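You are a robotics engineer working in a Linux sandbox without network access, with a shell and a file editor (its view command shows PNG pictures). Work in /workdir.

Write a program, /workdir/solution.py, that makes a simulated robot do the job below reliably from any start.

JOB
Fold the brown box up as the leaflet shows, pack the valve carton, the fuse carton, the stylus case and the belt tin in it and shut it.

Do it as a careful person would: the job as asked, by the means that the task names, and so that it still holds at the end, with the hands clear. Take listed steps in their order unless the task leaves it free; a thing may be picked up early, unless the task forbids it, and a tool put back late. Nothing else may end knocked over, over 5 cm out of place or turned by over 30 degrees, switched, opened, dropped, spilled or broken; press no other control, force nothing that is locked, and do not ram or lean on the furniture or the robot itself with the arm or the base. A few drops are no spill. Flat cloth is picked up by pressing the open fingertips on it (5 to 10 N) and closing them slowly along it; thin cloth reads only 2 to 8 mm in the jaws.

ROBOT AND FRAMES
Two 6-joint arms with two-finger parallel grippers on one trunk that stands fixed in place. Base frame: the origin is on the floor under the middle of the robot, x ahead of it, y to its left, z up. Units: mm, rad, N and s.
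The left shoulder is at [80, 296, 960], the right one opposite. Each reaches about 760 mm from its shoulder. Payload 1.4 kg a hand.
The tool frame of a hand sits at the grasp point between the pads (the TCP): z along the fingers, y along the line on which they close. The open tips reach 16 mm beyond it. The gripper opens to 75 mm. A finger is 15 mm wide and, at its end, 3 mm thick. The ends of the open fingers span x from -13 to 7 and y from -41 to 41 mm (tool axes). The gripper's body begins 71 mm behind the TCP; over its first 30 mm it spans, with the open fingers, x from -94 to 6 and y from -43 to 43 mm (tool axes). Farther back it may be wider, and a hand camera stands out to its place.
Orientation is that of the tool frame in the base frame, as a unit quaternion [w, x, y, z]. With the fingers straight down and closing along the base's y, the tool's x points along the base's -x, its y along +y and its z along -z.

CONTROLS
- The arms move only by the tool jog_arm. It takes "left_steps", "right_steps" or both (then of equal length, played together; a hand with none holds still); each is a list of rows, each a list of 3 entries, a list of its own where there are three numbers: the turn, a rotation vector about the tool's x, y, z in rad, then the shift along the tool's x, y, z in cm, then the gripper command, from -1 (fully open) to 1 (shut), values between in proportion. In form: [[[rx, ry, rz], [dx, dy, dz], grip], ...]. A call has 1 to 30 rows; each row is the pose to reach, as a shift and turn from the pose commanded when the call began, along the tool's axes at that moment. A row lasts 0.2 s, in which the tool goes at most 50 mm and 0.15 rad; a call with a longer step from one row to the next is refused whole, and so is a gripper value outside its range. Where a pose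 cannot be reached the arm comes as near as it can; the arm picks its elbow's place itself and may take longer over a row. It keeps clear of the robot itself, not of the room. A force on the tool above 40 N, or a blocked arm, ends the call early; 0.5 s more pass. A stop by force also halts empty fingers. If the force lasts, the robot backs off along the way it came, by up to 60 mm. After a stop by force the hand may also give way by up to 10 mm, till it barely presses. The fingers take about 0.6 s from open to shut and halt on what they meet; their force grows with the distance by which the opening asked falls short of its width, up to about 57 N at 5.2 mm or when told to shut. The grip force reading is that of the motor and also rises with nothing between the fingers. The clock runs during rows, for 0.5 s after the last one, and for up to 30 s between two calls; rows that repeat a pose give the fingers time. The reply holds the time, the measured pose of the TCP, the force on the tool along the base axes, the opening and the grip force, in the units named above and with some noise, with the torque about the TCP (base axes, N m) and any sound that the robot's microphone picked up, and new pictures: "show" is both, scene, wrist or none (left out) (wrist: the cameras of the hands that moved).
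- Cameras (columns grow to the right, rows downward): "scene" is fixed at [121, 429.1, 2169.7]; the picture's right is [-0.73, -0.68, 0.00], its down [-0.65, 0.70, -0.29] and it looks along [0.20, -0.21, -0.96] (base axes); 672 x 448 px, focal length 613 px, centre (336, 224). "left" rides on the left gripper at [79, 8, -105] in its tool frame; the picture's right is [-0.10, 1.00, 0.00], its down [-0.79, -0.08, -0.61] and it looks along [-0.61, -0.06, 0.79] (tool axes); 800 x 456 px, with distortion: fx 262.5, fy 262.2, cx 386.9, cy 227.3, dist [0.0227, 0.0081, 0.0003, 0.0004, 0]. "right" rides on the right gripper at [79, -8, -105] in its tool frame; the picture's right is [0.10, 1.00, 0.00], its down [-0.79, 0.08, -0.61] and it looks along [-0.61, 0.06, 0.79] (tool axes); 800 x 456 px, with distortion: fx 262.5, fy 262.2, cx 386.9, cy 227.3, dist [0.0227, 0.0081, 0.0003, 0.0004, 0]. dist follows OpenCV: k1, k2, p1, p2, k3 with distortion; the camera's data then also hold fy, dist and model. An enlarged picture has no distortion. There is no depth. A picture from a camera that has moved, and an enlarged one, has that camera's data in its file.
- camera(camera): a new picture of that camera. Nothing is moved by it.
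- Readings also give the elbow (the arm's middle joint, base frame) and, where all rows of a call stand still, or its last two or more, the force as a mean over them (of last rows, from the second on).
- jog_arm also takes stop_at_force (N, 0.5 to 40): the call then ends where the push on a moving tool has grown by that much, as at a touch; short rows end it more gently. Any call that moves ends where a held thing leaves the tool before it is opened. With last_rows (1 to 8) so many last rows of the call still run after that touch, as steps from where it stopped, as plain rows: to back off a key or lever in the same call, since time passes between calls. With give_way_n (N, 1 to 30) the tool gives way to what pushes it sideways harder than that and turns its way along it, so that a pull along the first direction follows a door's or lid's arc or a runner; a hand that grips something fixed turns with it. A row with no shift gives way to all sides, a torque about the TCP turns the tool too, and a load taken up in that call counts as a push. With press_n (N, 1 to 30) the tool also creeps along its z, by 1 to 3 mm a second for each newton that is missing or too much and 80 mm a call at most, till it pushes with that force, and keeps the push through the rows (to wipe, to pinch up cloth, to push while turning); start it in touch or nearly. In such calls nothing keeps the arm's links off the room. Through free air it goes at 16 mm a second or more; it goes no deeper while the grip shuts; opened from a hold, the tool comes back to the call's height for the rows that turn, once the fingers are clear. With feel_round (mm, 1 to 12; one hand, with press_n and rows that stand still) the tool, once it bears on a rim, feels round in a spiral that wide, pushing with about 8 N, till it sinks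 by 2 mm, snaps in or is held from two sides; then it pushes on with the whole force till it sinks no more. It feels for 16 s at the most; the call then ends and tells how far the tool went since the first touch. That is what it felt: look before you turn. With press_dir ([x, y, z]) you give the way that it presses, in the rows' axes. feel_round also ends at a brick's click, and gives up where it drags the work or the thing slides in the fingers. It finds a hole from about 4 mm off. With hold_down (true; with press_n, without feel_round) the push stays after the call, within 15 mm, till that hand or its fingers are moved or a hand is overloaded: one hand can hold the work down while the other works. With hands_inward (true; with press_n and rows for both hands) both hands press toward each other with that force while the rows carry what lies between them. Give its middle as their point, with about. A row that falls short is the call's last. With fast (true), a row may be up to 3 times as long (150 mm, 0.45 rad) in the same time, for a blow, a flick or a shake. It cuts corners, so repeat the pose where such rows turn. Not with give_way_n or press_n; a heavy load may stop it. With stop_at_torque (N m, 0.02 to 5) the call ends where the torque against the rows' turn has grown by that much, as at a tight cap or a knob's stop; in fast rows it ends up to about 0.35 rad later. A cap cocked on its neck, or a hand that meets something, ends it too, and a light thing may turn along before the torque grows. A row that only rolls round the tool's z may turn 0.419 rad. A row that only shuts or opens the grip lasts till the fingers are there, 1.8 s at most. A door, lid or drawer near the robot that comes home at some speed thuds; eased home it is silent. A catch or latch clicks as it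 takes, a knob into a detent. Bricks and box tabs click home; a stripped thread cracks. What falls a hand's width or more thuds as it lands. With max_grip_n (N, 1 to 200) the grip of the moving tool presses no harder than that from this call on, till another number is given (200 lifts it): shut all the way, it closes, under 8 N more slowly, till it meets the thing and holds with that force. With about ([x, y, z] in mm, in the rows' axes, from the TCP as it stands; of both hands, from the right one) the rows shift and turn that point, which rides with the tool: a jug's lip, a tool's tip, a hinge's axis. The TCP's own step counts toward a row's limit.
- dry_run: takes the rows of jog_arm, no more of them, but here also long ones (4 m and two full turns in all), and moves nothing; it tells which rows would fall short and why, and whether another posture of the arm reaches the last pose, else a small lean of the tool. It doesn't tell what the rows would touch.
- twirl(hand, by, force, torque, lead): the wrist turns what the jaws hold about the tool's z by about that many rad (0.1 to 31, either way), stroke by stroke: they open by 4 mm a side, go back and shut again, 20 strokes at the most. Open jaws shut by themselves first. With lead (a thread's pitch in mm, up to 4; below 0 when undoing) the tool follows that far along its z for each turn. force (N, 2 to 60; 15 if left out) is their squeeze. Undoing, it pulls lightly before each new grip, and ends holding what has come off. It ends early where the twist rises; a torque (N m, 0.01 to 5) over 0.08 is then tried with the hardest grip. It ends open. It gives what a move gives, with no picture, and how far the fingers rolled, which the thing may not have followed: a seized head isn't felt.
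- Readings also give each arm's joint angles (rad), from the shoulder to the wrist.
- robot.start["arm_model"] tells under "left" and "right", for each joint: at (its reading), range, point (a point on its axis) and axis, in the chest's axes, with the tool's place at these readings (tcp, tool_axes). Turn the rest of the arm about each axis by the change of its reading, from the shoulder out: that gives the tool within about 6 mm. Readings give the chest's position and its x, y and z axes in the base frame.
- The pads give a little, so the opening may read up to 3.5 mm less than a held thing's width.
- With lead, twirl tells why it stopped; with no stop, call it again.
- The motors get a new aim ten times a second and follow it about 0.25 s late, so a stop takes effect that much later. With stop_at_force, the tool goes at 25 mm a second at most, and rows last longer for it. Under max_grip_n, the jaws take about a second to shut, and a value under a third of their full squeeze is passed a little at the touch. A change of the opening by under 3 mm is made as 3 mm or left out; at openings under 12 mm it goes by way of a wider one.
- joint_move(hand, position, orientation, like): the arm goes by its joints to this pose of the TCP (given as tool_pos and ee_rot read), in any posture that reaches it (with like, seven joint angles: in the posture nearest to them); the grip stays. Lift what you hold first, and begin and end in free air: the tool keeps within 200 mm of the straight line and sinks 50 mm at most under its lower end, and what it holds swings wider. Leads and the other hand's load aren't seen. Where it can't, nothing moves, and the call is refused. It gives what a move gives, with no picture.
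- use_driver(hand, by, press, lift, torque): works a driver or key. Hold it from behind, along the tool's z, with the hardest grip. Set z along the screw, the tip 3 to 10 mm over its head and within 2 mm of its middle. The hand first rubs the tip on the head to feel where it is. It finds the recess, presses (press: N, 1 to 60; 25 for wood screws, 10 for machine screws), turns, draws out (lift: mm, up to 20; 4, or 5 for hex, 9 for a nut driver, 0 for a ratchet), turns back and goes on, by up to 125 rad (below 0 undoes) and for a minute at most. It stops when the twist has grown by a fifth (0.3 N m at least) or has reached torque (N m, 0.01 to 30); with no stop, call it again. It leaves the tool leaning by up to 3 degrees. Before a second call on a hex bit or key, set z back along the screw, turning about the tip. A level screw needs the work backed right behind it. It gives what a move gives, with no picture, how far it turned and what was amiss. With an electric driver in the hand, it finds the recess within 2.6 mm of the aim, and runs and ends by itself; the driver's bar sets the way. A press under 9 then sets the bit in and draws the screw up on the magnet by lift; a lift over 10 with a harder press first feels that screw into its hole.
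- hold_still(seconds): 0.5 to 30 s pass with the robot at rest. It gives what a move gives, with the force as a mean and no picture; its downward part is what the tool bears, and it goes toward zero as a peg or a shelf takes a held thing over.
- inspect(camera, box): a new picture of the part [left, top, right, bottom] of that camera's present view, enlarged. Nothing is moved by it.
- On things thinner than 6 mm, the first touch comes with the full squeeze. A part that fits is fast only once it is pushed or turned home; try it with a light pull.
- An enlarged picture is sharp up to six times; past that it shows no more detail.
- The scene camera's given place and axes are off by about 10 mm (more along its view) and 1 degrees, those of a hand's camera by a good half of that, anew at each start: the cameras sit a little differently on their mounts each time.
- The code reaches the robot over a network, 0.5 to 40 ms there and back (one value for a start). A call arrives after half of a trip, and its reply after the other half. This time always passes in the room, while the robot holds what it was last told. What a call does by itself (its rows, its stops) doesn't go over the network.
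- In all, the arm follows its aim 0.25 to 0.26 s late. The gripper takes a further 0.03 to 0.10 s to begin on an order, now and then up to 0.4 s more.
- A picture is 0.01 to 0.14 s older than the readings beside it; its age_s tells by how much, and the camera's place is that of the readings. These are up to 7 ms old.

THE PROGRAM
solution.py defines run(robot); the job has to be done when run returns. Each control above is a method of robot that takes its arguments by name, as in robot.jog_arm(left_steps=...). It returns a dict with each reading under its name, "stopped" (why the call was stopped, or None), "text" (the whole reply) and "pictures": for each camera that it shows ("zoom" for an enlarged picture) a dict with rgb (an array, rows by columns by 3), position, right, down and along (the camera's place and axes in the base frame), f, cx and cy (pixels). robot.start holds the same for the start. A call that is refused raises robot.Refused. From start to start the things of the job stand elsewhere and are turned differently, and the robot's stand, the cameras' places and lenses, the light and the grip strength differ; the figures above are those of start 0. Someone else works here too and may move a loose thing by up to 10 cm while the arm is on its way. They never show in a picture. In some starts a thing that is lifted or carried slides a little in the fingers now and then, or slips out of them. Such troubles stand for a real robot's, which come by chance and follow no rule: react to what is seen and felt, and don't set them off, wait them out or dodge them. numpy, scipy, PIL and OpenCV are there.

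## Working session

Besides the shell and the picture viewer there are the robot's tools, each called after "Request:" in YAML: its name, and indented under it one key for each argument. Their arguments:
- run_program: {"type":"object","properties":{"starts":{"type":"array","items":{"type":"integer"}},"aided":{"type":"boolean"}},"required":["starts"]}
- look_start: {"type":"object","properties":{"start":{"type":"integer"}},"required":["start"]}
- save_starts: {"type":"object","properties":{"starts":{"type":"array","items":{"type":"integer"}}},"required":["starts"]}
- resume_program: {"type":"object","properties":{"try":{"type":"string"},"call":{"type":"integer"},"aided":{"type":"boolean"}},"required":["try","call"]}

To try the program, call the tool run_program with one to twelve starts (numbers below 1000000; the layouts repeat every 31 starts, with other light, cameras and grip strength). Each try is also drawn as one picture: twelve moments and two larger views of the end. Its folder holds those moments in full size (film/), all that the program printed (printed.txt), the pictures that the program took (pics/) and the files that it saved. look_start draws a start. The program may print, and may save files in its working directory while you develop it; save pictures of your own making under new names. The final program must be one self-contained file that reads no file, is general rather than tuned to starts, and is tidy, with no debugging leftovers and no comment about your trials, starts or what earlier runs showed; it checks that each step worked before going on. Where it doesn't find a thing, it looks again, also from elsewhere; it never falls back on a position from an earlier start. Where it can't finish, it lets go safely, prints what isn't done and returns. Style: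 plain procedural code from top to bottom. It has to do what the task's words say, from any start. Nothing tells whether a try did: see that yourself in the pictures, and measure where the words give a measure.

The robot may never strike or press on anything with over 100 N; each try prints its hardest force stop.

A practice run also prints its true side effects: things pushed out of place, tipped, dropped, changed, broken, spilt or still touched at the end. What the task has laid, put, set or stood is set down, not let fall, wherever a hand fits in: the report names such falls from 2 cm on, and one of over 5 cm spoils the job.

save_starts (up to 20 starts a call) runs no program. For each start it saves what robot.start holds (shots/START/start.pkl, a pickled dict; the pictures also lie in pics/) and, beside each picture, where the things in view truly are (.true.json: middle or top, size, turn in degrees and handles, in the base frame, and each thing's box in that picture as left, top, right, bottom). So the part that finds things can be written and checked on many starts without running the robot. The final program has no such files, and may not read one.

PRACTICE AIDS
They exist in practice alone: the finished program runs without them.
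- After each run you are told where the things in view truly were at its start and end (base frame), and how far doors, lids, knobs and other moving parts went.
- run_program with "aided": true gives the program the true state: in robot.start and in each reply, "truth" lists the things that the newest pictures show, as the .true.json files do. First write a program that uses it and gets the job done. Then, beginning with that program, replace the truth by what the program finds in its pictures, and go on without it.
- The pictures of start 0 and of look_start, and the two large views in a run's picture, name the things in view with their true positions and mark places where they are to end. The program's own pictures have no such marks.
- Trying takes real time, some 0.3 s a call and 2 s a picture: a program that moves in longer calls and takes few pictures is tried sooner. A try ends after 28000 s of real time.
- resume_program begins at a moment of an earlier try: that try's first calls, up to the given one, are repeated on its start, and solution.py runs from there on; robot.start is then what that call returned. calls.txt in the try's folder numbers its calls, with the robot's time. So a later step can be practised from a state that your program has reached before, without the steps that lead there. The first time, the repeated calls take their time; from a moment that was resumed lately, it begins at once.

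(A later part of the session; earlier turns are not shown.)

Request:
run_program:
  starts: [150196,964273,924233,556706,618547,246223,602930,598124,604114,596478,597881,863567]

```text
start 150196: the program ran to its end; ended at 1195 s after 475 calls; force stops 0; side effects: none; picture: runs/119_start150196/film.png
truly, at the start (base frame, mm): brown box middle [474.0, 260.0, 741.0], turned -11.0 degrees; valve carton middle [323.0, -82.0, 762.0], turned -84.0 degrees; brown box inside top [475.0, 262.0, 743.0], turned -11.0 degrees; fuse carton middle [393.0, -107.0, 762.0], turned -99.0 degrees; stylus case middle [463.0, -71.0, 760.0], turned -78.0 degrees; belt tin middle [538.0, -101.0, 759.0], turned -90.0 degrees; brown box left side middle [356.0, 283.0, 741.0], turned to 0.0 degrees (shut 90.0, open 0.0); brown box left front ear middle [339.0, 189.0, 741.0], turned to -0.0 degrees (shut 90.0, open 0.0); brown box front wall middle [457.0, 169.0, 741.0], turned to -0.0 degrees (shut 90.0, open 0.0); brown box left back ear middle [373.0, 374.0, 741.0], turned to 0.0 degrees (shut 90.0, open 0.0); brown box wall top middle [452.0, 142.0, 741.0], turned to -0.0 degrees (shut 90.0, open 0.0); brown box inner wall middle [447.0, 115.0, 741.0], turned to -0.0 degrees (shut 90.0, open 0.0); brown box back wall middle [492.0, 352.0, 741.0], turned to -0.0 degrees (shut 90.0, open 0.0); brown box left lid wing middle [400.0, 462.0, 741.0], turned to 0.0 degrees (shut 90.0, open 0.0); putty tin middle [520.0, -325.0, 757.0], turned -100.0 degrees; brown box right side middle [593.0, 238.0, 741.0], turned to 0.0 degrees (shut 90.0, open 0.0)
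truly, at the end (base frame, mm): brown box middle [357.0, 102.0, 741.0], turned -11.0 degrees; brown box inside top [357.0, 104.0, 743.0], turned -11.0 degrees; brown box left back ear middle [301.0, 180.0, 766.0], turned to 89.4 degrees (shut 90.0, open 0.0); brown box back wall middle [370.0, 171.0, 766.0], turned to 87.6 degrees (shut 90.0, open 0.0); putty tin middle [520.0, -325.0, 757.0], turned -100.0 degrees; brown box left lid wing middle [268.0, 125.0, 768.0], turned to 93.3 degrees (shut 90.0, open 0.0); brown box left side middle [262.0, 121.0, 766.0], turned to 89.7 degrees (shut 90.0, open 0.0); brown box lid middle [358.0, 109.0, 786.0], turned to 95.4 degrees (shut 90.0, open 0.0); brown box left front ear middle [278.0, 50.0, 766.0], turned to 89.6 degrees (shut 90.0, open 0.0); record brush middle [615.0, -325.0, 759.0], turned -8.0 degrees; brown box wall top middle [344.0, 37.0, 789.0], turned to 92.3 degrees (shut 90.0, open 0.0); brown box right lid wing middle [446.0, 90.0, 768.0], turned to 96.0 degrees (shut 90.0, open 0.0); order board middle [438.0, -91.0, 745.0], turned -90.0 degrees; brown box lid flap middle [346.0, 46.0, 763.0], turned to 84.3 degrees (shut 90.0, open 0.0); brown box inner wall middle [345.0, 41.0, 766.0], turned to 86.8 degrees (shut 90.0, open 0.0); brown box right side middle [452.0, 84.0, 766.0], turned to 89.7 degrees (shut 90.0, open 0.0)
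truly, parts that move: brown box left side turns from 90 (shut) to 0 (open) degrees: 0 at the start, 0 to 136.5 on the way, 89.7 at the end; brown box left front ear turns from 90 (shut) to 0 (open) degrees: -0 at the start, -2.3 to 139.1 on the way, 89.6 at the end; brown box front wall turns from 90 (shut) to 0 (open) degrees: -0 at the start, -4.6 to 91.3 on the way, 89.4 at the end; brown box left back ear turns from 90 (shut) to 0 (open) degrees: 0 at the start, -2.3 to 139.1 on the way, 89.4 at the end; brown box wall top turns from 90 (shut) to 0 (open) degrees: -0 at the start, -0.2 to 97.5 on the way, 92.3 at the end; brown box inner wall turns from 90 (shut) to 0 (open) degrees: -0 at the start, -0 to 105.6 on the way, 86.8 at the end; brown box back wall turns from 90 (shut) to 0 (open) degrees: -0 at the start, -0.7 to 90.5 on the way, 87.6 at the end; brown box left lid wing turns from 90 (shut) to 0 (open) degrees: 0 at the start, 0 to 167.6 on the way, 93.3 at the end

start 964273: the program ran to its end; ended at 1252 s after 513 calls; force stops 0; side effects: none; picture: runs/119_start964273/film.png
truly, at the start (base frame, mm): brown box middle [387.0, 125.0, 741.0], turned -5.0 degrees; valve carton middle [657.0, -267.0, 762.0], turned 91.0 degrees; brown box inside top [387.0, 127.0, 743.0], turned -5.0 degrees; fuse carton middle [589.0, -236.0, 762.0], turned 76.0 degrees; stylus case middle [516.0, -266.0, 760.0], turned 97.0 degrees; belt tin middle [444.0, -230.0, 759.0], turned 85.0 degrees; brown box left side middle [267.0, 136.0, 741.0], turned to 0.0 degrees (shut 90.0, open 0.0); brown box left front ear middle [258.0, 42.0, 741.0], turned to -0.0 degrees (shut 90.0, open 0.0); brown box front wall middle [378.0, 32.0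, 741.0], turned to -0.0 degrees (shut 90.0, open 0.0); brown box wall top middle [376.0, 5.0, 741.0], turned to -0.0 degrees (shut 90.0, open 0.0); brown box inner wall middle [373.0, -22.0, 741.0], turned to -0.0 degrees (shut 90.0, open 0.0); brown box left back ear middle [275.0, 228.0, 741.0], turned to 0.0 degrees (shut 90.0, open 0.0); brown box back wall middle [395.0, 218.0, 741.0], turned to -0.0 degrees (shut 90.0, open 0.0); brown box right side middle [507.0, 114.0, 741.0], turned to 0.0 degrees (shut 90.0, open 0.0); brown box right front ear middle [498.0, 20.0, 741.0], turned to -0.0 degrees (shut 90.0, open 0.0); brown box right back ear middle [515.0, 207.0, 741.0], turned to 0.0 degrees (shut 90.0, open 0.0)
truly, at the end (base frame, mm): brown box middle [348.0, 63.0, 741.0], turned -4.0 degrees; brown box inside top [348.0, 65.0, 743.0], turned -4.0 degrees; putty tin middle [520.0, -425.0, 757.0], turned -100.0 degrees; brown box left back ear middle [284.0, 134.0, 766.0], turned to 89.4 degrees (shut 90.0, open 0.0); brown box back wall middle [353.0, 133.0, 766.0], turned to 87.6 degrees (shut 90.0, open 0.0); brown box left lid wing middle [258.0, 75.0, 768.0], turned to 94.0 degrees (shut 90.0, open 0.0); brown box left side middle [252.0, 70.0, 766.0], turned to 89.7 degrees (shut 90.0, open 0.0); brown box lid middle [349.0, 70.0, 786.0], turned to 95.3 degrees (shut 90.0, open 0.0); order board middle [543.0, -248.0, 745.0], turned 85.0 degrees; record brush middle [615.0, -425.0, 759.0], turned -8.0 degrees
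truly, parts that move: brown box left side turns from 90 (shut) to 0 (open) degrees: 0 at the start, 0 to 136.7 on the way, 89.7 at the end; brown box left front ear turns from 90 (shut) to 0 (open) degrees: -0 at the start, -2.3 to 139.4 on the way, 89.6 at the end; brown box front wall turns from 90 (shut) to 0 (open) degrees: -0 at the start, -4.1 to 91.3 on the way, 89.4 at the end; brown box wall top turns from 90 (shut) to 0 (open) degrees: -0 at the start, -0.2 to 97.8 on the way, 92.5 at the end; brown box inner wall turns from 90 (shut) to 0 (open) degrees: -0 at the start, -0 to 105.6 on the way, 87.1 at the end; brown box left back ear turns from 90 (shut) to 0 (open) degrees: 0 at the start, -2.4 to 138.7 on the way, 89.4 at the end; brown box back wall turns from 90 (shut) to 0 (open) degrees: -0 at the start, -0.9 to 90.5 on the way, 87.6 at the end; brown box right side turns from 90 (shut) to 0 (open) degrees: 0 at the start, 0 to 137.7 on the way, 89.7 at the end

start 924233: the program ran to its end; ended at 1250 s after 502 calls; force stops 0; side effects: none; picture: runs/119_start924233/film.png
truly, at the start (base frame, mm): brown box middle [415.0, 112.0, 741.0], turned -19.0 degrees; valve carton middle [325.0, -222.0, 762.0], turned -81.0 degrees; brown box inside top [416.0, 114.0, 743.0], turned -19.0 degrees; fuse carton middle [396.0, -244.0, 762.0], turned -96.0 degrees; stylus case middle [465.0, -206.0, 760.0], turned -75.0 degrees; belt tin middle [541.0, -233.0, 759.0], turned -87.0 degrees; brown box left front ear middle [270.0, 63.0, 741.0], turned to -0.0 degrees (shut 90.0, open 0.0); brown box wall top middle [375.0, -2.0, 741.0], turned to -0.0 degrees (shut 90.0, open 0.0); brown box front wall middle [384.0, 24.0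, 741.0], turned to -0.0 degrees (shut 90.0, open 0.0); brown box inner wall middle [366.0, -27.0, 741.0], turned to -0.0 degrees (shut 90.0, open 0.0); brown box left side middle [301.0, 152.0, 741.0], turned to 0.0 degrees (shut 90.0, open 0.0); brown box left back ear middle [332.0, 240.0, 741.0], turned to 0.0 degrees (shut 90.0, open 0.0); brown box right front ear middle [497.0, -18.0, 741.0], turned to -0.0 degrees (shut 90.0, open 0.0); brown box back wall middle [446.0, 200.0, 741.0], turned to -0.0 degrees (shut 90.0, open 0.0); putty tin middle [520.0, -475.0, 757.0], turned -100.0 degrees; brown box right side middle [529.0, 72.0, 741.0], turned to 0.0 degrees (shut 90.0, open 0.0)
truly, at the end (base frame, mm): brown box middle [351.0, 8.0, 741.0], turned -13.0 degrees; brown box inside top [351.0, 10.0, 743.0], turned -13.0 degrees; putty tin middle [520.0, -475.0, 757.0], turned -100.0 degrees; order board middle [440.0, -227.0, 745.0], turned -87.0 degrees; brown box left back ear middle [297.0, 88.0, 766.0], turned to 89.4 degrees (shut 90.0, open 0.0); brown box back wall middle [366.0, 77.0, 766.0], turned to 87.6 degrees (shut 90.0, open 0.0); brown box wall top middle [336.0, -56.0, 789.0], turned to 93.1 degrees (shut 90.0, open 0.0); brown box front wall middle [336.0, -59.0, 766.0], turned to 89.4 degrees (shut 90.0, open 0.0); record brush middle [615.0, -475.0, 759.0], turned -8.0 degrees; brown box inner wall middle [337.0, -53.0, 766.0], turned to 86.6 degrees (shut 90.0, open 0.0); brown box left front ear middle [271.0, -41.0, 766.0], turned to 89.6 degrees (shut 90.0, open 0.0); brown box left lid wing middle [263.0, 33.0, 768.0], turned to 92.0 degrees (shut 90.0, open 0.0); brown box lid flap middle [338.0, -48.0, 763.0], turned to 83.6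 degrees (shut 90.0, open 0.0); brown box left side middle [256.0, 29.0, 766.0], turned to 89.7 degrees (shut 90.0, open 0.0)
truly, parts that move: brown box left front ear turns from 90 (shut) to 0 (open) degrees: -0 at the start, -1.9 to 139.3 on the way, 89.6 at the end; brown box wall top turns from 90 (shut) to 0 (open) degrees: -0 at the start, -0.2 to 97.7 on the way, 93.1 at the end; brown box front wall turns from 90 (shut) to 0 (open) degrees: -0 at the start, -7.2 to 91.4 on the way, 89.4 at the end; brown box inner wall turns from 90 (shut) to 0 (open) degrees: -0 at the start, -0 to 106.3 on the way, 86.6 at the end; brown box left side turns from 90 (shut) to 0 (open) degrees: 0 at the start, 0 to 136.1 on the way, 89.7 at the end; brown box left back ear turns from 90 (shut) to 0 (open) degrees: 0 at the start, -1.9 to 139.3 on the way, 89.4 at the end; brown box right front ear turns from 90 (shut) to 0 (open) degrees: -0 at the start, -2.2 to 138.3 on the way, 89.6 at the end; brown box back wall turns from 90 (shut) to 0 (open) degrees: -0 at the start, -1.3 to 90.5 on the way, 87.6 at the end

start 556706: the program ran to its end; ended at 1201 s after 481 calls; force stops 0; side effects: none; picture: runs/119_start556706/film.png
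truly, at the start (base frame, mm): brown box middle [425.0, 156.0, 741.0], turned -23.0 degrees; valve carton middle [550.0, -174.0, 762.0], turned 110.0 degrees; brown box inside top [426.0, 157.0, 743.0], turned -23.0 degrees; fuse carton middle [476.0, -167.0, 762.0], turned 95.0 degrees; stylus case middle [416.0, -217.0, 760.0], turned 116.0 degrees; belt tin middle [336.0, -206.0, 759.0], turned 104.0 degrees; brown box left front ear middle [277.0, 117.0, 741.0], turned to -0.0 degrees (shut 90.0, open 0.0); brown box left side middle [314.0, 204.0, 741.0], turned to 0.0 degrees (shut 90.0, open 0.0); brown box front wall middle [388.0, 70.0, 741.0], turned to -0.0 degrees (shut 90.0, open 0.0); brown box wall top middle [377.0, 45.0, 741.0], turned to -0.0 degrees (shut 90.0, open 0.0); brown box inner wall middle [366.0, 20.0, 741.0], turned to -0.0 degrees (shut 90.0, open 0.0); brown box left back ear middle [351.0, 289.0, 741.0], turned to 0.0 degrees (shut 90.0, open 0.0); brown box back wall middle [462.0, 241.0, 741.0], turned to -0.0 degrees (shut 90.0, open 0.0); brown box right front ear middle [498.0, 21.0, 741.0], turned to -0.0 degrees (shut 90.0, open 0.0); brown box right side middle [536.0, 108.0, 741.0], turned to 0.0 degrees (shut 90.0, open 0.0); order board middle [436.0, -192.0, 745.0], turned 104.0 degrees
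truly, at the end (base frame, mm): brown box middle [354.0, 43.0, 741.0], turned -11.0 degrees; brown box inside top [354.0, 44.0, 743.0], turned -11.0 degrees; putty tin middle [520.0, -425.0, 757.0], turned -100.0 degrees; order board middle [436.0, -192.0, 745.0], turned 104.0 degrees; brown box left back ear middle [298.0, 121.0, 766.0], turned to 89.4 degrees (shut 90.0, open 0.0); brown box back wall middle [367.0, 112.0, 766.0], turned to 87.6 degrees (shut 90.0, open 0.0); brown box left lid wing middle [266.0, 65.0, 768.0], turned to 94.2 degrees (shut 90.0, open 0.0); brown box left side middle [259.0, 61.0, 766.0], turned to 89.8 degrees (shut 90.0, open 0.0); record brush middle [615.0, -425.0, 759.0], turned -8.0 degrees; brown box lid middle [355.0, 50.0, 786.0], turned to 95.4 degrees (shut 90.0, open 0.0); brown box wall top middle [341.0, -22.0, 789.0], turned to 90.9 degrees (shut 90.0, open 0.0); brown box front wall middle [341.0, -25.0, 766.0], turned to 89.4 degrees (shut 90.0, open 0.0)
truly, parts that move: brown box left front ear turns from 90 (shut) to 0 (open) degrees: -0 at the start, -2.7 to 139.6 on the way, 89.6 at the end; brown box left side turns from 90 (shut) to 0 (open) degrees: 0 at the start, 0 to 137 on the way, 89.8 at the end; brown box front wall turns from 90 (shut) to 0 (open) degrees: -0 at the start, -5.7 to 91.4 on the way, 89.4 at the end; brown box wall top turns from 90 (shut) to 0 (open) degrees: -0 at the start, -0.2 to 98.1 on the way, 90.9 at the end; brown box inner wall turns from 90 (shut) to 0 (open) degrees: -0 at the start, -0 to 105.8 on the way, 88.3 at the end; brown box left back ear turns from 90 (shut) to 0 (open) degrees: 0 at the start, -2.7 to 139.7 on the way, 89.4 at the end; brown box back wall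 turns from 90 (shut) to 0 (open) degrees: -0 at the start, -0.6 to 90.5 on the way, 87.6 at the end; brown box right front ear turns from 90 (shut) to 0 (open) degrees: -0 at the start, -3.5 to 139.8 on the way, 89.6 at the end

start 618547: the program ran to its end; ended at 1551 s after 650 calls; force stops 0; side effects: none; picture: runs/119_start618547/film.png
truly, at the start (base frame, mm): brown box middle [544.0, 254.0, 741.0], turned 30.0 degrees; valve carton middle [428.0, -56.0, 762.0], turned -118.0 degrees; brown box inside top [543.0, 255.0, 743.0], turned 30.0 degrees; fuse carton middle [472.0, -115.0, 762.0], turned -133.0 degrees; stylus case middle [550.0, -125.0, 760.0], turned -112.0 degrees; belt tin middle [596.0, -192.0, 759.0], turned -124.0 degrees; brown box left side middle [439.0, 194.0, 741.0], turned to 0.0 degrees (shut 90.0, open 0.0); brown box left back ear middle [393.0, 275.0, 741.0], turned to 0.0 degrees (shut 90.0, open 0.0); brown box left front ear middle [486.0, 112.0, 741.0], turned to -0.0 degrees (shut 90.0, open 0.0); brown box left lid wing middle [357.0, 360.0, 741.0], turned to 0.0 degrees (shut 90.0, open 0.0); brown box back wall middle [498.0, 335.0, 741.0], turned to -0.0 degrees (shut 90.0, open 0.0); brown box front wall middle [590.0, 173.0, 741.0], turned to -0.0 degrees (shut 90.0, open 0.0); brown box wall top middle [603.0, 149.0, 741.0], turned to -0.0 degrees (shut 90.0, open 0.0); brown box inner wall middle [617.0, 125.0, 741.0], turned to -0.0 degrees (shut 90.0, open 0.0); brown box lid middle [454.0, 411.0, 741.0], turned to -0.0 degrees (shut 90.0, open 0.0); order board middle [518.0, -128.0, 745.0], turned -124.0 degrees
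truly, at the end (base frame, mm): brown box middle [434.0, 123.0, 741.0], turned -11.0 degrees; brown box left back ear middle [378.0, 201.0, 766.0], turned to 89.4 degrees (shut 90.0, open 0.0); brown box left lid wing middle [345.0, 145.0, 768.0], turned to 89.8 degrees (shut 90.0, open 0.0); brown box left side middle [339.0, 141.0, 766.0], turned to 89.7 degrees (shut 90.0, open 0.0); brown box back wall middle [448.0, 192.0, 766.0], turned to 87.5 degrees (shut 90.0, open 0.0); brown box lid middle [436.0, 130.0, 786.0], turned to 95.2 degrees (shut 90.0, open 0.0); brown box wall top middle [422.0, 58.0, 790.0], turned to 89.2 degrees (shut 90.0, open 0.0); brown box lid flap middle [423.0, 66.0, 764.0], turned to 83.2 degrees (shut 90.0, open 0.0); putty tin middle [620.0, -325.0, 757.0], turned -100.0 degrees; brown box inner wall middle [423.0, 61.0, 766.0], turned to 91.0 degrees (shut 90.0, open 0.0)
truly, parts that move: brown box left side turns from 90 (shut) to 0 (open) degrees: 0 at the start, 0 to 136 on the way, 89.7 at the end; brown box left back ear turns from 90 (shut) to 0 (open) degrees: 0 at the start, -1.6 to 139.2 on the way, 89.4 at the end; brown box left front ear turns from 90 (shut) to 0 (open) degrees: -0 at the start, -1.5 to 139.6 on the way, 89.6 at the end; brown box left lid wing turns from 90 (shut) to 0 (open) degrees: 0 at the start, 0 to 163.5 on the way, 89.8 at the end; brown box back wall turns from 90 (shut) to 0 (open) degrees: -0 at the start, -0.6 to 90.5 on the way, 87.5 at the end; brown box front wall turns from 90 (shut) to 0 (open) degrees: -0 at the start, -4.8 to 91.3 on the way, 89.4 at the end; brown box wall top turns from 90 (shut) to 0 (open) degrees: -0 at the start, -0.1 to 97.4 on the way, 89.2 at the end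; brown box inner wall turns from 90 (shut) to 0 (open) degrees: -0 at the start, -0 to 106 on the way, 91 at the end

start 246223: the program ran to its end; ended at 1306 s after 538 calls; force stops 1, the hardest at 40 N; side effects: none; picture: runs/119_start246223/film.png
truly, at the start (base frame, mm): brown box middle [483.0, 174.0, 741.0], turned 13.0 degrees; valve carton middle [644.0, -190.0, 762.0], turned 106.0 degrees; brown box inside top [482.0, 176.0, 743.0], turned 13.0 degrees; fuse carton middle [571.0, -177.0, 762.0], turned 90.0 degrees; stylus case middle [508.0, -223.0, 760.0], turned 112.0 degrees; belt tin middle [429.0, -206.0, 759.0], turned 99.0 degrees; order board middle [529.0, -199.0, 745.0], turned 99.0 degrees; brown box left front ear middle [387.0, 54.0, 741.0], turned to -0.0 degrees (shut 90.0, open 0.0); brown box left side middle [365.0, 147.0, 741.0], turned to -0.0 degrees (shut 90.0, open 0.0); brown box left back ear middle [344.0, 237.0, 741.0], turned to 0.0 degrees (shut 90.0, open 0.0); brown box front wall middle [504.0, 84.0, 741.0], turned to -0.0 degrees (shut 90.0, open 0.0); brown box wall top middle [510.0, 57.0, 741.0], turned to -0.0 degrees (shut 90.0, open 0.0); brown box inner wall middle [516.0, 31.0, 741.0], turned to -0.0 degrees (shut 90.0, open 0.0); putty tin middle [620.0, -375.0, 757.0], turned -100.0 degrees; brown box left lid wing middle [333.0, 329.0, 741.0], turned to 0.0 degrees (shut 90.0, open 0.0); brown box back wall middle [461.0, 265.0, 741.0], turned to -0.0 degrees (shut 90.0, open 0.0)
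truly, at the end (base frame, mm): brown box middle [437.0, 13.0, 741.0], turned -19.0 degrees; brown box inside top [437.0, 14.0, 743.0], turned -19.0 degrees; brown box left back ear middle [392.0, 98.0, 766.0], turned to 89.4 degrees (shut 90.0, open 0.0); order board middle [529.0, -199.0, 745.0], turned 99.0 degrees; putty tin middle [620.0, -375.0, 757.0], turned -100.0 degrees; brown box left lid wing middle [352.0, 47.0, 768.0], turned to 93.5 degrees (shut 90.0, open 0.0); brown box left side middle [345.0, 44.0, 766.0], turned to 89.8 degrees (shut 90.0, open 0.0); brown box wall top middle [415.0, -50.0, 790.0], turned to 86.6 degrees (shut 90.0, open 0.0)
truly, parts that move: brown box left front ear turns from 90 (shut) to 0 (open) degrees: -0 at the start, -2.7 to 139.4 on the way, 89.6 at the end; brown box left side turns from 90 (shut) to 0 (open) degrees: -0 at the start, -0 to 136.9 on the way, 89.8 at the end; brown box left back ear turns from 90 (shut) to 0 (open) degrees: 0 at the start, -2.7 to 140.1 on the way, 89.4 at the end; brown box front wall turns from 90 (shut) to 0 (open) degrees: -0 at the start, -4.6 to 91.3 on the way, 89.5 at the end; brown box wall top turns from 90 (shut) to 0 (open) degrees: -0 at the start, -0 to 97.3 on the way, 86.6 at the end; brown box inner wall turns from 90 (shut) to 0 (open) degrees: -0 at the start, -0 to 105.2 on the way, 93.4 at the end; brown box left lid wing turns from 90 (shut) to 0 (open) degrees: 0 at the start, 0 to 168.9 on the way, 93.5 at the end; brown box back wall turns from 90 (shut) to 0 (open) degrees: -0 at the start, -0.8 to 90.5 on the way, 87.5 at the end
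While tipping the tray: a move ended early: stopped in row 23 (left hand): the force on the tool passed its limit at 40 N (the readings are from after the stop); the commanded pose is now the measured one

start 602930: the program ran to its end; ended at 1177 s after 481 calls; force stops 0; side effects: none; picture: runs/119_start602930/film.png
truly, at the start (base frame, mm): brown box middle [476.0, 35.0, 741.0], turned -13.0 degrees; valve carton middle [376.0, -237.0, 762.0], turned -108.0 degrees; brown box inside top [476.0, 37.0, 743.0], turned -13.0 degrees; fuse carton middle [430.0, -288.0, 762.0], turned -123.0 degrees; stylus case middle [508.0, -284.0, 760.0], turned -102.0 degrees; belt tin middle [565.0, -342.0, 759.0], turned -114.0 degrees; brown box left side middle [358.0, 62.0, 741.0], turned to 0.0 degrees (shut 90.0, open 0.0); brown box left front ear middle [337.0, -30.0, 741.0], turned to -0.0 degrees (shut 90.0, open 0.0); brown box left back ear middle [379.0, 153.0, 741.0], turned to 0.0 degrees (shut 90.0, open 0.0); brown box front wall middle [455.0, -56.0, 741.0], turned to -0.0 degrees (shut 90.0, open 0.0); brown box wall top middle [449.0, -82.0, 741.0], turned to -0.0 degrees (shut 90.0, open 0.0); brown box inner wall middle [443.0, -108.0, 741.0], turned to -0.0 degrees (shut 90.0, open 0.0); brown box left lid wing middle [410.0, 240.0, 741.0], turned to 0.0 degrees (shut 90.0, open 0.0); brown box back wall middle [496.0, 126.0, 741.0], turned to -0.0 degrees (shut 90.0, open 0.0); brown box lid middle [516.0, 212.0, 741.0], turned to -0.0 degrees (shut 90.0, open 0.0); brown box right side middle [593.0, 8.0, 741.0], turned to 0.0 degrees (shut 90.0, open 0.0)
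truly, at the end (base frame, mm): brown box middle [378.0, 35.0, 741.0], turned -9.0 degrees; brown box inside top [378.0, 37.0, 743.0], turned -9.0 degrees; order board middle [477.0, -293.0, 745.0], turned -114.0 degrees; brown box left back ear middle [319.0, 111.0, 766.0], turned to 89.4 degrees (shut 90.0, open 0.0); putty tin middle [570.0, -475.0, 757.0], turned -100.0 degrees; brown box back wall middle [389.0, 105.0, 766.0], turned to 87.6 degrees (shut 90.0, open 0.0); brown box left lid wing middle [290.0, 54.0, 768.0], turned to 95.4 degrees (shut 90.0, open 0.0); brown box left side middle [283.0, 50.0, 766.0], turned to 89.7 degrees (shut 90.0, open 0.0); brown box lid middle [379.0, 42.0, 786.0], turned to 95.2 degrees (shut 90.0, open 0.0); brown box wall top middle [368.0, -30.0, 790.0], turned to 90.4 degrees (shut 90.0, open 0.0)
truly, parts that move: brown box left side turns from 90 (shut) to 0 (open) degrees: 0 at the start, 0 to 136.3 on the way, 89.7 at the end; brown box left front ear turns from 90 (shut) to 0 (open) degrees: -0 at the start, -2.1 to 139.5 on the way, 89.6 at the end; brown box left back ear turns from 90 (shut) to 0 (open) degrees: 0 at the start, -2.1 to 139.3 on the way, 89.4 at the end; brown box front wall turns from 90 (shut) to 0 (open) degrees: -0 at the start, -4.8 to 91.3 on the way, 89.4 at the end; brown box wall top turns from 90 (shut) to 0 (open) degrees: -0 at the start, -0.2 to 98 on the way, 90.4 at the end; brown box inner wall turns from 90 (shut) to 0 (open) degrees: -0 at the start, -0 to 107.5 on the way, 88.8 at the end; brown box left lid wing turns from 90 (shut) to 0 (open) degrees: 0 at the start, 0 to 171.6 on the way, 95.4 at the end; brown box back wall turns from 90 (shut) to 0 (open) degrees: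 -0 at the start, -0.8 to 90.5 on the way, 87.6 at the end

start 598124: the program ran to its end; ended at 1098 s after 447 calls; force stops 0; side effects: none; picture: runs/119_start598124/film.png
truly, at the start (base frame, mm): brown box middle [431.0, 222.0, 741.0], turned -14.0 degrees; valve carton middle [328.0, -103.0, 762.0], turned -89.0 degrees; brown box inside top [431.0, 224.0, 743.0], turned -14.0 degrees; fuse carton middle [395.0, -134.0, 762.0], turned -104.0 degrees; stylus case middle [468.0, -105.0, 760.0], turned -83.0 degrees; belt tin middle [540.0, -142.0, 759.0], turned -95.0 degrees; brown box left front ear middle [290.0, 160.0, 741.0], turned to -0.0 degrees (shut 90.0, open 0.0); brown box inner wall middle [394.0, 79.0, 741.0], turned to -0.0 degrees (shut 90.0, open 0.0); brown box wall top middle [400.0, 105.0, 741.0], turned to -0.0 degrees (shut 90.0, open 0.0); brown box front wall middle [407.0, 132.0, 741.0], turned to -0.0 degrees (shut 90.0, open 0.0); brown box left side middle [314.0, 252.0, 741.0], turned to 0.0 degrees (shut 90.0, open 0.0); putty tin middle [520.0, -375.0, 757.0], turned -100.0 degrees; brown box left back ear middle [337.0, 342.0, 741.0], turned to 0.0 degrees (shut 90.0, open 0.0); brown box right front ear middle [524.0, 100.0, 741.0], turned to -0.0 degrees (shut 90.0, open 0.0); brown box back wall middle [454.0, 312.0, 741.0], turned to -0.0 degrees (shut 90.0, open 0.0); order board middle [442.0, -123.0, 745.0], turned -95.0 degrees
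truly, at the end (base frame, mm): brown box middle [339.0, 165.0, 741.0], turned -4.0 degrees; brown box inside top [339.0, 167.0, 743.0], turned -4.0 degrees; brown box back wall middle [344.0, 235.0, 766.0], turned to 87.6 degrees (shut 90.0, open 0.0); brown box left lid wing middle [249.0, 177.0, 768.0], turned to 94.0 degrees (shut 90.0, open 0.0); brown box left side middle [243.0, 172.0, 766.0], turned to 89.7 degrees (shut 90.0, open 0.0); brown box lid middle [340.0, 172.0, 786.0], turned to 95.1 degrees (shut 90.0, open 0.0); putty tin middle [520.0, -375.0, 757.0], turned -100.0 degrees; brown box left front ear middle [267.0, 105.0, 766.0], turned to 89.6 degrees (shut 90.0, open 0.0); brown box wall top middle [334.0, 100.0, 790.0], turned to 88.5 degrees (shut 90.0, open 0.0); brown box right side middle [436.0, 158.0, 766.0], turned to 89.7 degrees (shut 90.0, open 0.0); brown box lid flap middle [335.0, 108.0, 764.0], turned to 83.9 degrees (shut 90.0, open 0.0); brown box inner wall middle [335.0, 103.0, 766.0], turned to 91.2 degrees (shut 90.0, open 0.0); brown box front wall middle [334.0, 96.0, 766.0], turned to 89.4 degrees (shut 90.0, open 0.0); order board middle [442.0, -123.0, 745.0], turned -95.0 degrees; record brush middle [615.0, -375.0, 759.0], turned -8.0 degrees
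truly, parts that move: brown box left front ear turns from 90 (shut) to 0 (open) degrees: -0 at the start, -3 to 139.2 on the way, 89.6 at the end; brown box inner wall turns from 90 (shut) to 0 (open) degrees: -0 at the start, -0 to 105.8 on the way, 91.2 at the end; brown box wall top turns from 90 (shut) to 0 (open) degrees: -0 at the start, -0.2 to 98.2 on the way, 88.5 at the end; brown box front wall turns from 90 (shut) to 0 (open) degrees: -0 at the start, -4.7 to 91.3 on the way, 89.4 at the end; brown box left side turns from 90 (shut) to 0 (open) degrees: 0 at the start, 0 to 137.3 on the way, 89.7 at the end; brown box left back ear turns from 90 (shut) to 0 (open) degrees: 0 at the start, -3 to 139.3 on the way, 89.4 at the end; brown box right front ear turns from 90 (shut) to 0 (open) degrees: -0 at the start, -3 to 140.1 on the way, 89.6 at the end; brown box back wall turns from 90 (shut) to 0 (open) degrees: -0 at the start, -0.8 to 90.5 on the way, 87.6 at the end

start 604114: the program ran to its end; ended at 1208 s after 500 calls; force stops 0; side effects: none; picture: runs/119_start604114/film.png
truly, at the start (base frame, mm): brown box middle [508.0, 149.0, 741.0], turned 14.0 degrees; valve carton middle [352.0, -202.0, 762.0], turned -82.0 degrees; brown box inside top [508.0, 151.0, 743.0], turned 14.0 degrees; fuse carton middle [422.0, -225.0, 762.0], turned -97.0 degrees; stylus case middle [491.0, -188.0, 760.0], turned -76.0 degrees; belt tin middle [567.0, -215.0, 759.0], turned -88.0 degrees; brown box left side middle [391.0, 120.0, 741.0], turned to 0.0 degrees (shut 90.0, open 0.0); brown box left back ear middle [369.0, 210.0, 741.0], turned to 0.0 degrees (shut 90.0, open 0.0); order board middle [467.0, -209.0, 745.0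], turned -88.0 degrees; brown box left front ear middle [414.0, 28.0, 741.0], turned to -0.0 degrees (shut 90.0, open 0.0); brown box left lid wing middle [357.0, 301.0, 741.0], turned to 0.0 degrees (shut 90.0, open 0.0); brown box back wall middle [486.0, 240.0, 741.0], turned to -0.0 degrees (shut 90.0, open 0.0); brown box front wall middle [531.0, 58.0, 741.0], turned to -0.0 degrees (shut 90.0, open 0.0); brown box wall top middle [537.0, 32.0, 741.0], turned to -0.0 degrees (shut 90.0, open 0.0); brown box inner wall middle [544.0, 6.0, 741.0], turned to -0.0 degrees (shut 90.0, open 0.0); brown box lid middle [465.0, 325.0, 741.0], turned to -0.0 degrees (shut 90.0, open 0.0)
truly, at the end (base frame, mm): brown box middle [385.0, 17.0, 741.0], turned -12.0 degrees; brown box inside top [386.0, 19.0, 743.0], turned -12.0 degrees; order board middle [467.0, -209.0, 745.0], turned -88.0 degrees; putty tin middle [570.0, -425.0, 757.0], turned -100.0 degrees; brown box left back ear middle [332.0, 96.0, 766.0], turned to 89.4 degrees (shut 90.0, open 0.0); brown box back wall middle [400.0, 86.0, 766.0], turned to 87.6 degrees (shut 90.0, open 0.0); brown box wall top middle [371.0, -47.0, 789.0], turned to 93.0 degrees (shut 90.0, open 0.0); brown box left lid wing middle [298.0, 41.0, 768.0], turned to 94.1 degrees (shut 90.0, open 0.0); brown box left side middle [291.0, 38.0, 766.0], turned to 89.7 degrees (shut 90.0, open 0.0); brown box front wall middle [371.0, -51.0, 766.0], turned to 89.4 degrees (shut 90.0, open 0.0); brown box inner wall middle [372.0, -44.0, 766.0], turned to 86.5 degrees (shut 90.0, open 0.0)
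truly, parts that move: brown box left side turns from 90 (shut) to 0 (open) degrees: 0 at the start, 0 to 136.9 on the way, 89.7 at the end; brown box left back ear turns from 90 (shut) to 0 (open) degrees: 0 at the start, -2.6 to 139.4 on the way, 89.4 at the end; brown box left front ear turns from 90 (shut) to 0 (open) degrees: -0 at the start, -2.7 to 139.6 on the way, 89.6 at the end; brown box left lid wing turns from 90 (shut) to 0 (open) degrees: 0 at the start, 0 to 171.8 on the way, 94.1 at the end; brown box back wall turns from 90 (shut) to 0 (open) degrees: -0 at the start, -0.7 to 90.5 on the way, 87.6 at the end; brown box front wall turns from 90 (shut) to 0 (open) degrees: -0 at the start, -5.4 to 91.3 on the way, 89.4 at the end; brown box wall top turns from 90 (shut) to 0 (open) degrees: -0 at the start, -0.1 to 97.6 on the way, 93 at the end; brown box inner wall turns from 90 (shut) to 0 (open) degrees: -0 at the start, -0 to 105.7 on the way, 86.5 at the end

start 596478: the program ran to its end; ended at 1243 s after 511 calls; force stops 0; side effects: none; picture: runs/119_start596478/film.png
truly, at the start (base frame, mm): brown box middle [497.0, 162.0, 741.0], turned 1.0 degrees; valve carton middle [595.0, -106.0, 762.0], turned 97.0 degrees; brown box inside top [497.0, 164.0, 743.0], turned 1.0 degrees; fuse carton middle [525.0, -82.0, 762.0], turned 82.0 degrees; stylus case middle [455.0, -118.0, 760.0], turned 103.0 degrees; belt tin middle [380.0, -89.0, 759.0], turned 91.0 degrees; brown box left side middle [377.0, 159.0, 741.0], turned to 0.0 degrees (shut 90.0, open 0.0); order board middle [480.0, -97.0, 745.0], turned 91.0 degrees; brown box left front ear middle [379.0, 64.0, 741.0], turned to -0.0 degrees (shut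 90.0, open 0.0); brown box left back ear middle [375.0, 251.0, 741.0], turned to 0.0 degrees (shut 90.0, open 0.0); brown box inner wall middle [501.0, 14.0, 741.0], turned to 0.0 degrees (shut 90.0, open 0.0); brown box front wall middle [500.0, 69.0, 741.0], turned to -0.0 degrees (shut 90.0, open 0.0); brown box wall top middle [500.0, 41.0, 741.0], turned to -0.0 degrees (shut 90.0, open 0.0); brown box back wall middle [495.0, 255.0, 741.0], turned to -0.0 degrees (shut 90.0, open 0.0); brown box left lid wing middle [383.0, 343.0, 741.0], turned to 0.0 degrees (shut 90.0, open 0.0); putty tin middle [570.0, -325.0, 757.0], turned -100.0 degrees
truly, at the end (base frame, mm): brown box middle [387.0, 102.0, 741.0], turned -10.0 degrees; brown box inside top [387.0, 103.0, 743.0], turned -10.0 degrees; brown box back wall middle [399.0, 171.0, 766.0], turned to 87.6 degrees (shut 90.0, open 0.0); brown box left lid wing middle [299.0, 123.0, 768.0], turned to 95.4 degrees (shut 90.0, open 0.0); brown box left side middle [292.0, 119.0, 766.0], turned to 89.7 degrees (shut 90.0, open 0.0); brown box lid middle [388.0, 109.0, 786.0], turned to 95.2 degrees (shut 90.0, open 0.0); putty tin middle [570.0, -325.0, 757.0], turned -100.0 degrees; brown box left front ear middle [309.0, 49.0, 766.0], turned to 89.6 degrees (shut 90.0, open 0.0); brown box wall top middle [375.0, 37.0, 789.0], turned to 91.1 degrees (shut 90.0, open 0.0); brown box lid flap middle [377.0, 45.0, 764.0], turned to 84.4 degrees (shut 90.0, open 0.0); brown box right lid wing middle [476.0, 91.0, 768.0], turned to 96.4 degrees (shut 90.0, open 0.0); brown box inner wall middle [376.0, 40.0, 766.0], turned to 88.0 degrees (shut 90.0, open 0.0)
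truly, parts that move: brown box left side turns from 90 (shut) to 0 (open) degrees: 0 at the start, 0 to 136 on the way, 89.7 at the end; brown box left front ear turns from 90 (shut) to 0 (open) degrees: -0 at the start, -1.8 to 139.9 on the way, 89.6 at the end; brown box left back ear turns from 90 (shut) to 0 (open) degrees: 0 at the start, -1.8 to 139.7 on the way, 89.4 at the end; brown box inner wall turns from 90 (shut) to 0 (open) degrees: 0 at the start, 0 to 105.8 on the way, 88 at the end; brown box front wall turns from 90 (shut) to 0 (open) degrees: -0 at the start, -5.6 to 91.3 on the way, 89.4 at the end; brown box wall top turns from 90 (shut) to 0 (open) degrees: -0 at the start, -0.1 to 98.2 on the way, 91.1 at the end; brown box back wall turns from 90 (shut) to 0 (open) degrees: -0 at the start, -0.6 to 90.5 on the way, 87.6 at the end; brown box left lid wing turns from 90 (shut) to 0 (open) degrees: 0 at the start, 0 to 171.2 on the way, 95.4 at the end
While trying to fold the ears in: the left arm does not reach [544. 379. 805.]

start 597881: the program ran to its end; ended at 1215 s after 507 calls; force stops 0; side effects: none; picture: runs/119_start597881/film.png
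truly, at the start (base frame, mm): brown box middle [505.0, 92.0, 741.0], turned 29.0 degrees; valve carton middle [640.0, -262.0, 762.0], turned 95.0 degrees; brown box inside top [504.0, 94.0, 743.0], turned 29.0 degrees; fuse carton middle [571.0, -235.0, 762.0], turned 80.0 degrees; stylus case middle [500.0, -268.0, 760.0], turned 101.0 degrees; belt tin middle [426.0, -237.0, 759.0], turned 89.0 degrees; brown box left back ear middle [354.0, 116.0, 741.0], turned to 0.0 degrees (shut 90.0, open 0.0); brown box left side middle [399.0, 35.0, 741.0], turned to 0.0 degrees (shut 90.0, open 0.0); brown box left lid wing middle [320.0, 202.0, 741.0], turned to 0.0 degrees (shut 90.0, open 0.0); brown box back wall middle [460.0, 174.0, 741.0], turned to -0.0 degrees (shut 90.0, open 0.0); brown box lid middle [418.0, 252.0, 741.0], turned to -0.0 degrees (shut 90.0, open 0.0); brown box left front ear middle [444.0, -49.0, 741.0], turned to -0.0 degrees (shut 90.0, open 0.0); brown box lid flap middle [378.0, 325.0, 741.0], turned to 0.0 degrees (shut 90.0, open 0.0); brown box front wall middle [549.0, 10.0, 741.0], turned to -0.0 degrees (shut 90.0, open 0.0); order board middle [526.0, -249.0, 745.0], turned 89.0 degrees; brown box wall top middle [562.0, -14.0, 741.0], turned to -0.0 degrees (shut 90.0, open 0.0)
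truly, at the end (base frame, mm): brown box middle [403.0, 99.0, 741.0], turned 3.0 degrees; brown box inside top [403.0, 101.0, 743.0], turned 3.0 degrees; brown box left back ear middle [331.0, 162.0, 766.0], turned to 89.4 degrees (shut 90.0, open 0.0); brown box back wall middle [400.0, 169.0, 766.0], turned to 87.5 degrees (shut 90.0, open 0.0); brown box left lid wing middle [312.0, 100.0, 768.0], turned to 94.6 degrees (shut 90.0, open 0.0); brown box left side middle [307.0, 95.0, 766.0], turned to 89.7 degrees (shut 90.0, open 0.0); putty tin middle [570.0, -425.0, 757.0], turned -100.0 degrees; brown box lid middle [403.0, 106.0, 786.0], turned to 95.1 degrees (shut 90.0, open 0.0); order board middle [526.0, -249.0, 745.0], turned 89.0 degrees; brown box left front ear middle [339.0, 30.0, 766.0], turned to 89.6 degrees (shut 90.0, open 0.0)
truly, parts that move: brown box left back ear turns from 90 (shut) to 0 (open) degrees: 0 at the start, -2.1 to 139.9 on the way, 89.4 at the end; brown box left side turns from 90 (shut) to 0 (open) degrees: 0 at the start, 0 to 136.4 on the way, 89.7 at the end; brown box left lid wing turns from 90 (shut) to 0 (open) degrees: 0 at the start, 0 to 172 on the way, 94.6 at the end; brown box back wall turns from 90 (shut) to 0 (open) degrees: -0 at the start, -0.9 to 90.5 on the way, 87.5 at the end; brown box lid turns from 90 (shut) to 0 (open) degrees: -0 at the start, -0.2 to 95.1 on the way, 95.1 at the end; brown box left front ear turns from 90 (shut) to 0 (open) degrees: -0 at the start, -2.1 to 139.6 on the way, 89.6 at the end; brown box lid flap turns from 90 (shut) to 0 (open) degrees: 0 at the start, 0 to 119.3 on the way, 83.9 at the end; brown box front wall turns from 90 (shut) to 0 (open) degrees: -0 at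 the start, -6.4 to 91.4 on the way, 89.4 at the end

start 863567: the program ran to its end; ended at 1330 s after 558 calls; force stops 2, the hardest at 40 N; side effects: none; picture: runs/119_start863567/film.png
truly, at the start (base frame, mm): brown box middle [519.0, 294.0, 741.0], turned 29.0 degrees; valve carton middle [431.0, -19.0, 762.0], turned -90.0 degrees; brown box inside top [519.0, 296.0, 743.0], turned 29.0 degrees; fuse carton middle [498.0, -51.0, 762.0], turned -105.0 degrees; stylus case middle [571.0, -24.0, 760.0], turned -84.0 degrees; belt tin middle [642.0, -61.0, 759.0], turned -96.0 degrees; brown box left side middle [414.0, 236.0, 741.0], turned to 0.0 degrees (shut 90.0, open 0.0); brown box left back ear middle [369.0, 317.0, 741.0], turned to 0.0 degrees (shut 90.0, open 0.0); brown box left front ear middle [460.0, 153.0, 741.0], turned to -0.0 degrees (shut 90.0, open 0.0); brown box left lid wing middle [334.0, 402.0, 741.0], turned to 0.0 degrees (shut 90.0, open 0.0); brown box back wall middle [474.0, 376.0, 741.0], turned to -0.0 degrees (shut 90.0, open 0.0); brown box front wall middle [565.0, 213.0, 741.0], turned to -0.0 degrees (shut 90.0, open 0.0); brown box wall top middle [578.0, 189.0, 741.0], turned to -0.0 degrees (shut 90.0, open 0.0); brown box lid middle [432.0, 453.0, 741.0], turned to -0.0 degrees (shut 90.0, open 0.0); brown box inner wall middle [591.0, 165.0, 741.0], turned to -0.0 degrees (shut 90.0, open 0.0); brown box lid flap middle [391.0, 526.0, 741.0], turned to 0.0 degrees (shut 90.0, open 0.0)
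truly, at the end (base frame, mm): brown box middle [415.0, 144.0, 741.0], turned -11.0 degrees; brown box inside top [415.0, 146.0, 743.0], turned -11.0 degrees; brown box left lid wing middle [326.0, 167.0, 768.0], turned to 90.6 degrees (shut 90.0, open 0.0); brown box left side middle [320.0, 162.0, 766.0], turned to 89.7 degrees (shut 90.0, open 0.0); brown box back wall middle [428.0, 213.0, 766.0], turned to 87.6 degrees (shut 90.0, open 0.0); brown box lid middle [416.0, 151.0, 786.0], turned to 95.4 degrees (shut 90.0, open 0.0); brown box left front ear middle [336.0, 92.0, 766.0], turned to 89.6 degrees (shut 90.0, open 0.0); brown box wall top middle [403.0, 80.0, 790.0], turned to 88.9 degrees (shut 90.0, open 0.0); brown box lid flap middle [404.0, 88.0, 763.0], turned to 84.3 degrees (shut 90.0, open 0.0); brown box inner wall middle [403.0, 83.0, 766.0], turned to 90.2 degrees (shut 90.0, open 0.0); brown box front wall middle [402.0, 76.0, 766.0], turned to 89.4 degrees (shut 90.0, open 0.0); brown box right side middle [510.0, 126.0, 766.0], turned to 89.7 degrees (shut 90.0, open 0.0)
truly, parts that move: brown box left side turns from 90 (shut) to 0 (open) degrees: 0 at the start, 0 to 136.7 on the way, 89.7 at the end; brown box left back ear turns from 90 (shut) to 0 (open) degrees: 0 at the start, -2.4 to 139.5 on the way, 89.4 at the end; brown box left front ear turns from 90 (shut) to 0 (open) degrees: -0 at the start, -2.4 to 139.5 on the way, 89.6 at the end; brown box left lid wing turns from 90 (shut) to 0 (open) degrees: 0 at the start, 0 to 165.9 on the way, 90.6 at the end; brown box back wall turns from 90 (shut) to 0 (open) degrees: -0 at the start, -0.8 to 90.6 on the way, 87.6 at the end; brown box front wall turns from 90 (shut)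 to 0 (open) degrees: -0 at the start, -5 to 91.2 on the way, 89.4 at the end; brown box wall top turns from 90 (shut) to 0 (open) degrees: -0 at the start, -0.1 to 97.3 on the way, 88.9 at the end; brown box lid turns from 90 (shut) to 0 (open) degrees: -0 at the start, -0.1 to 95.4 on the way, 95.4 at the end
While trying to fold the left side up: a move ended early: stopped in row 2 (left hand): the force on the tool passed its limit at 40 N (the readings are from after the stop); the commanded pose is now the measured one
While tipping the tray: a move ended early: stopped in row 23 (left hand): the force on the tool passed its limit at 40 N (the readings are from after the stop); the commanded pose is now the measured one
```

```bash
cd /workdir && ls runs/119_start150196 runs/119_start150196/film && ls runs/119_start150196/pics | tail -20 && cat dev/mont.py && tail -n 3 runs/119_start*/printed.txt | cut -c1-150 | head -50
```

```text
runs/119_start150196:
calls.txt
film
film.png
pics
printed.txt
solution.py

runs/119_start150196/film:
00_0s.png
01_53s.png
02_91s.png
03_149s.png
04_225s.png
05_290s.png
06_404s.png
07_499s.png
08_689s.png
09_950s.png
10_1058s.png
11_1195s.png
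471_right.json
471_right.png
477_right.json
477_right.png
479_right.json
479_right.png
485_right.json
485_right.png
491_right.json
491_right.png
494_left.json
494_left.png
501_left.json
501_left.png
503_left.json
503_left.png
518_left.json
518_left.png
522_right.json
522_right.png
import sys,cv2,numpy as np
# mont.py out cols scale files...
out,cols,sc=sys.argv[1],int(sys.argv[2]),float(sys.argv[3]);fs=sys.argv[4:]
ims=[cv2.resize(cv2.imread(f),None,fx=sc,fy=sc,interpolation=cv2.INTER_AREA) for f in fs]
h=max(i.shape[0] for i in ims);w=max(i.shape[1] for i in ims);rows=-(-len(ims)//cols);o=np.zeros((rows*h,cols*w,3),'u1')
for k,(i,f) in enumerate(zip(ims,fs)):
    i=i.copy();cv2.putText(i,f.split('/')[-1][:-4],(4,14),0,.5,(0,255,255),1);o[k//cols*h:k//cols*h+i.shape[0],k%cols*w:k%cols*w+i.shape[1]]=i
cv2.imwrite(out,o)
==> runs/119_start150196/printed.txt <==

==> runs/119_start246223/printed.txt <==
While tipping the tray: a move ended early: stopped in row 23 (left hand): the force on the tool passed its limit at 40 N (the readings are from after

==> runs/119_start556706/printed.txt <==

==> runs/119_start596478/printed.txt <==
While trying to fold the ears in: the left arm does not reach [544. 379. 805.]

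==> runs/119_start597881/printed.txt <==

==> runs/119_start598124/printed.txt <==

==> runs/119_start602930/printed.txt <==

==> runs/119_start604114/printed.txt <==

==> runs/119_start618547/printed.txt <==

==> runs/119_start863567/printed.txt <==
While trying to fold the left side up: a move ended early: stopped in row 2 (left hand): the force on the tool passed its limit at 40 N (the readings 
While tipping the tray: a move ended early: stopped in row 23 (left hand): the force on the tool passed its limit at 40 N (the readings are from after

==> runs/119_start924233/printed.txt <==

==> runs/119_start964273/printed.txt <==
```

View /workdir/runs/119_start246223/film.png

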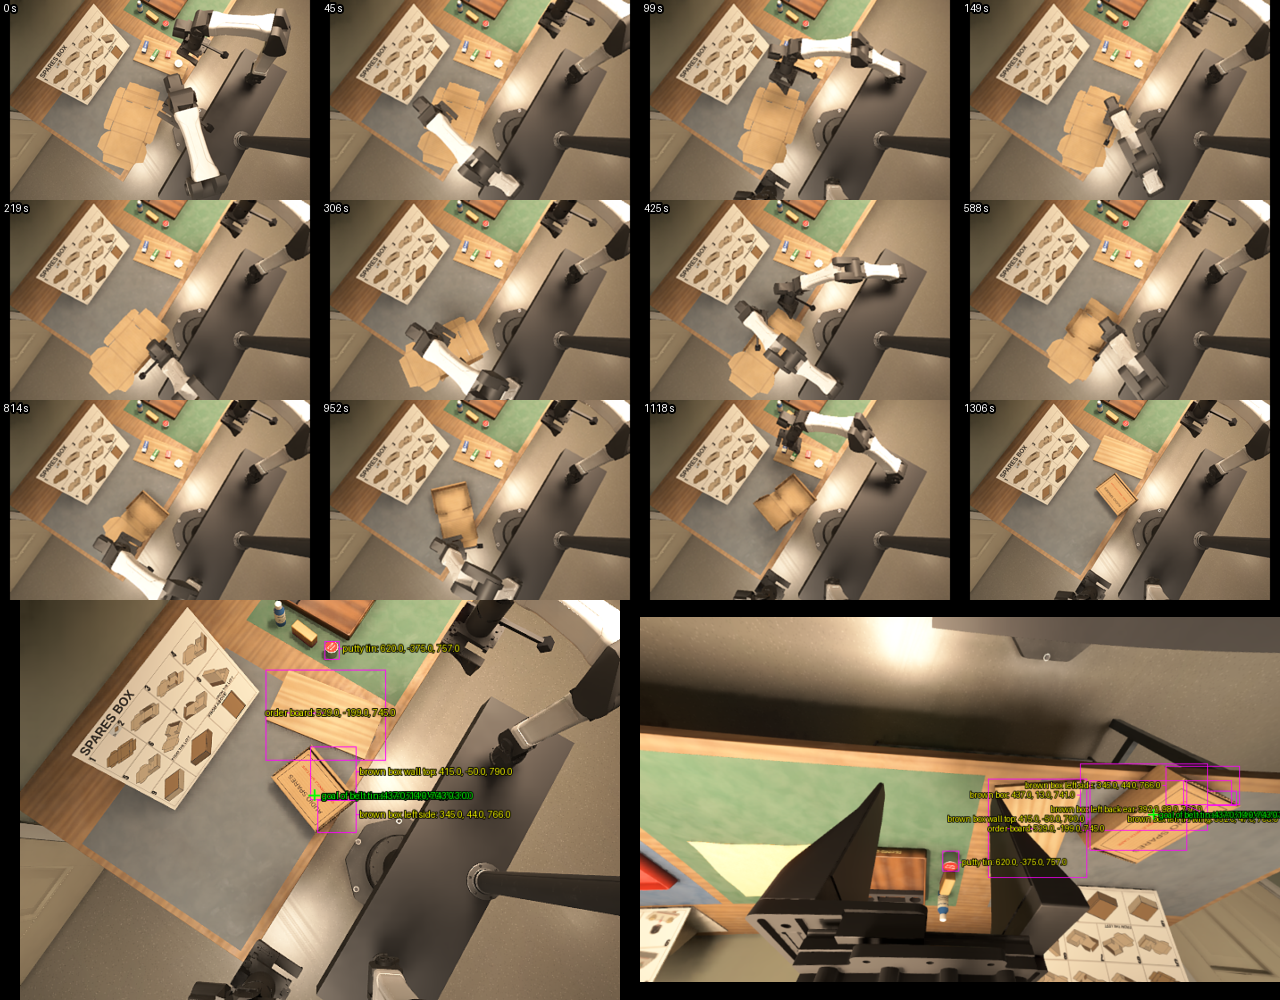

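```bash
cd /workdir && cat > dev/final_pics.py <<'E'
import sys,glob,os,cv2,numpy as np
a=[];b=[]
for d in sorted(glob.glob(f'runs/{sys.argv[1]}_start*')):
    fs=sorted(glob.glob(d+'/pics/*.png'),key=lambda f:int(os.path.basename(f).split('_')[0]))
    k=max(i for i,f in enumerate(fs) if 'left' in f)
    lid=fs[k]
    while not('right' in fs[k] and 'right' in fs[k-1] and 'right' in fs[k-2]): k-=1
    for f,o in((fs[k],a),(lid,b)):
        im=cv2.imread(f)[0:400,140:660].copy(); cv2.putText(im,d.split('start')[1]+' '+os.path.basename(f)[:-4],(4,20),0,.7,(0,255,255),2); o.append(cv2.resize(im,None,fx=.75,fy=.75,interpolation=cv2.INTER_AREA))
for o,n in((a,'/tmp/packed.png'),(b,'/tmp/lids.png')):
    while len(o)%4:o.append(o[0]*0)
    cv2.imwrite(n,np.vstack([np.hstack(o[i:i+4]) for i in range(0,len(o),4)]))
E
python3 dev/final_pics.py 119
```

```text
(no output)
```

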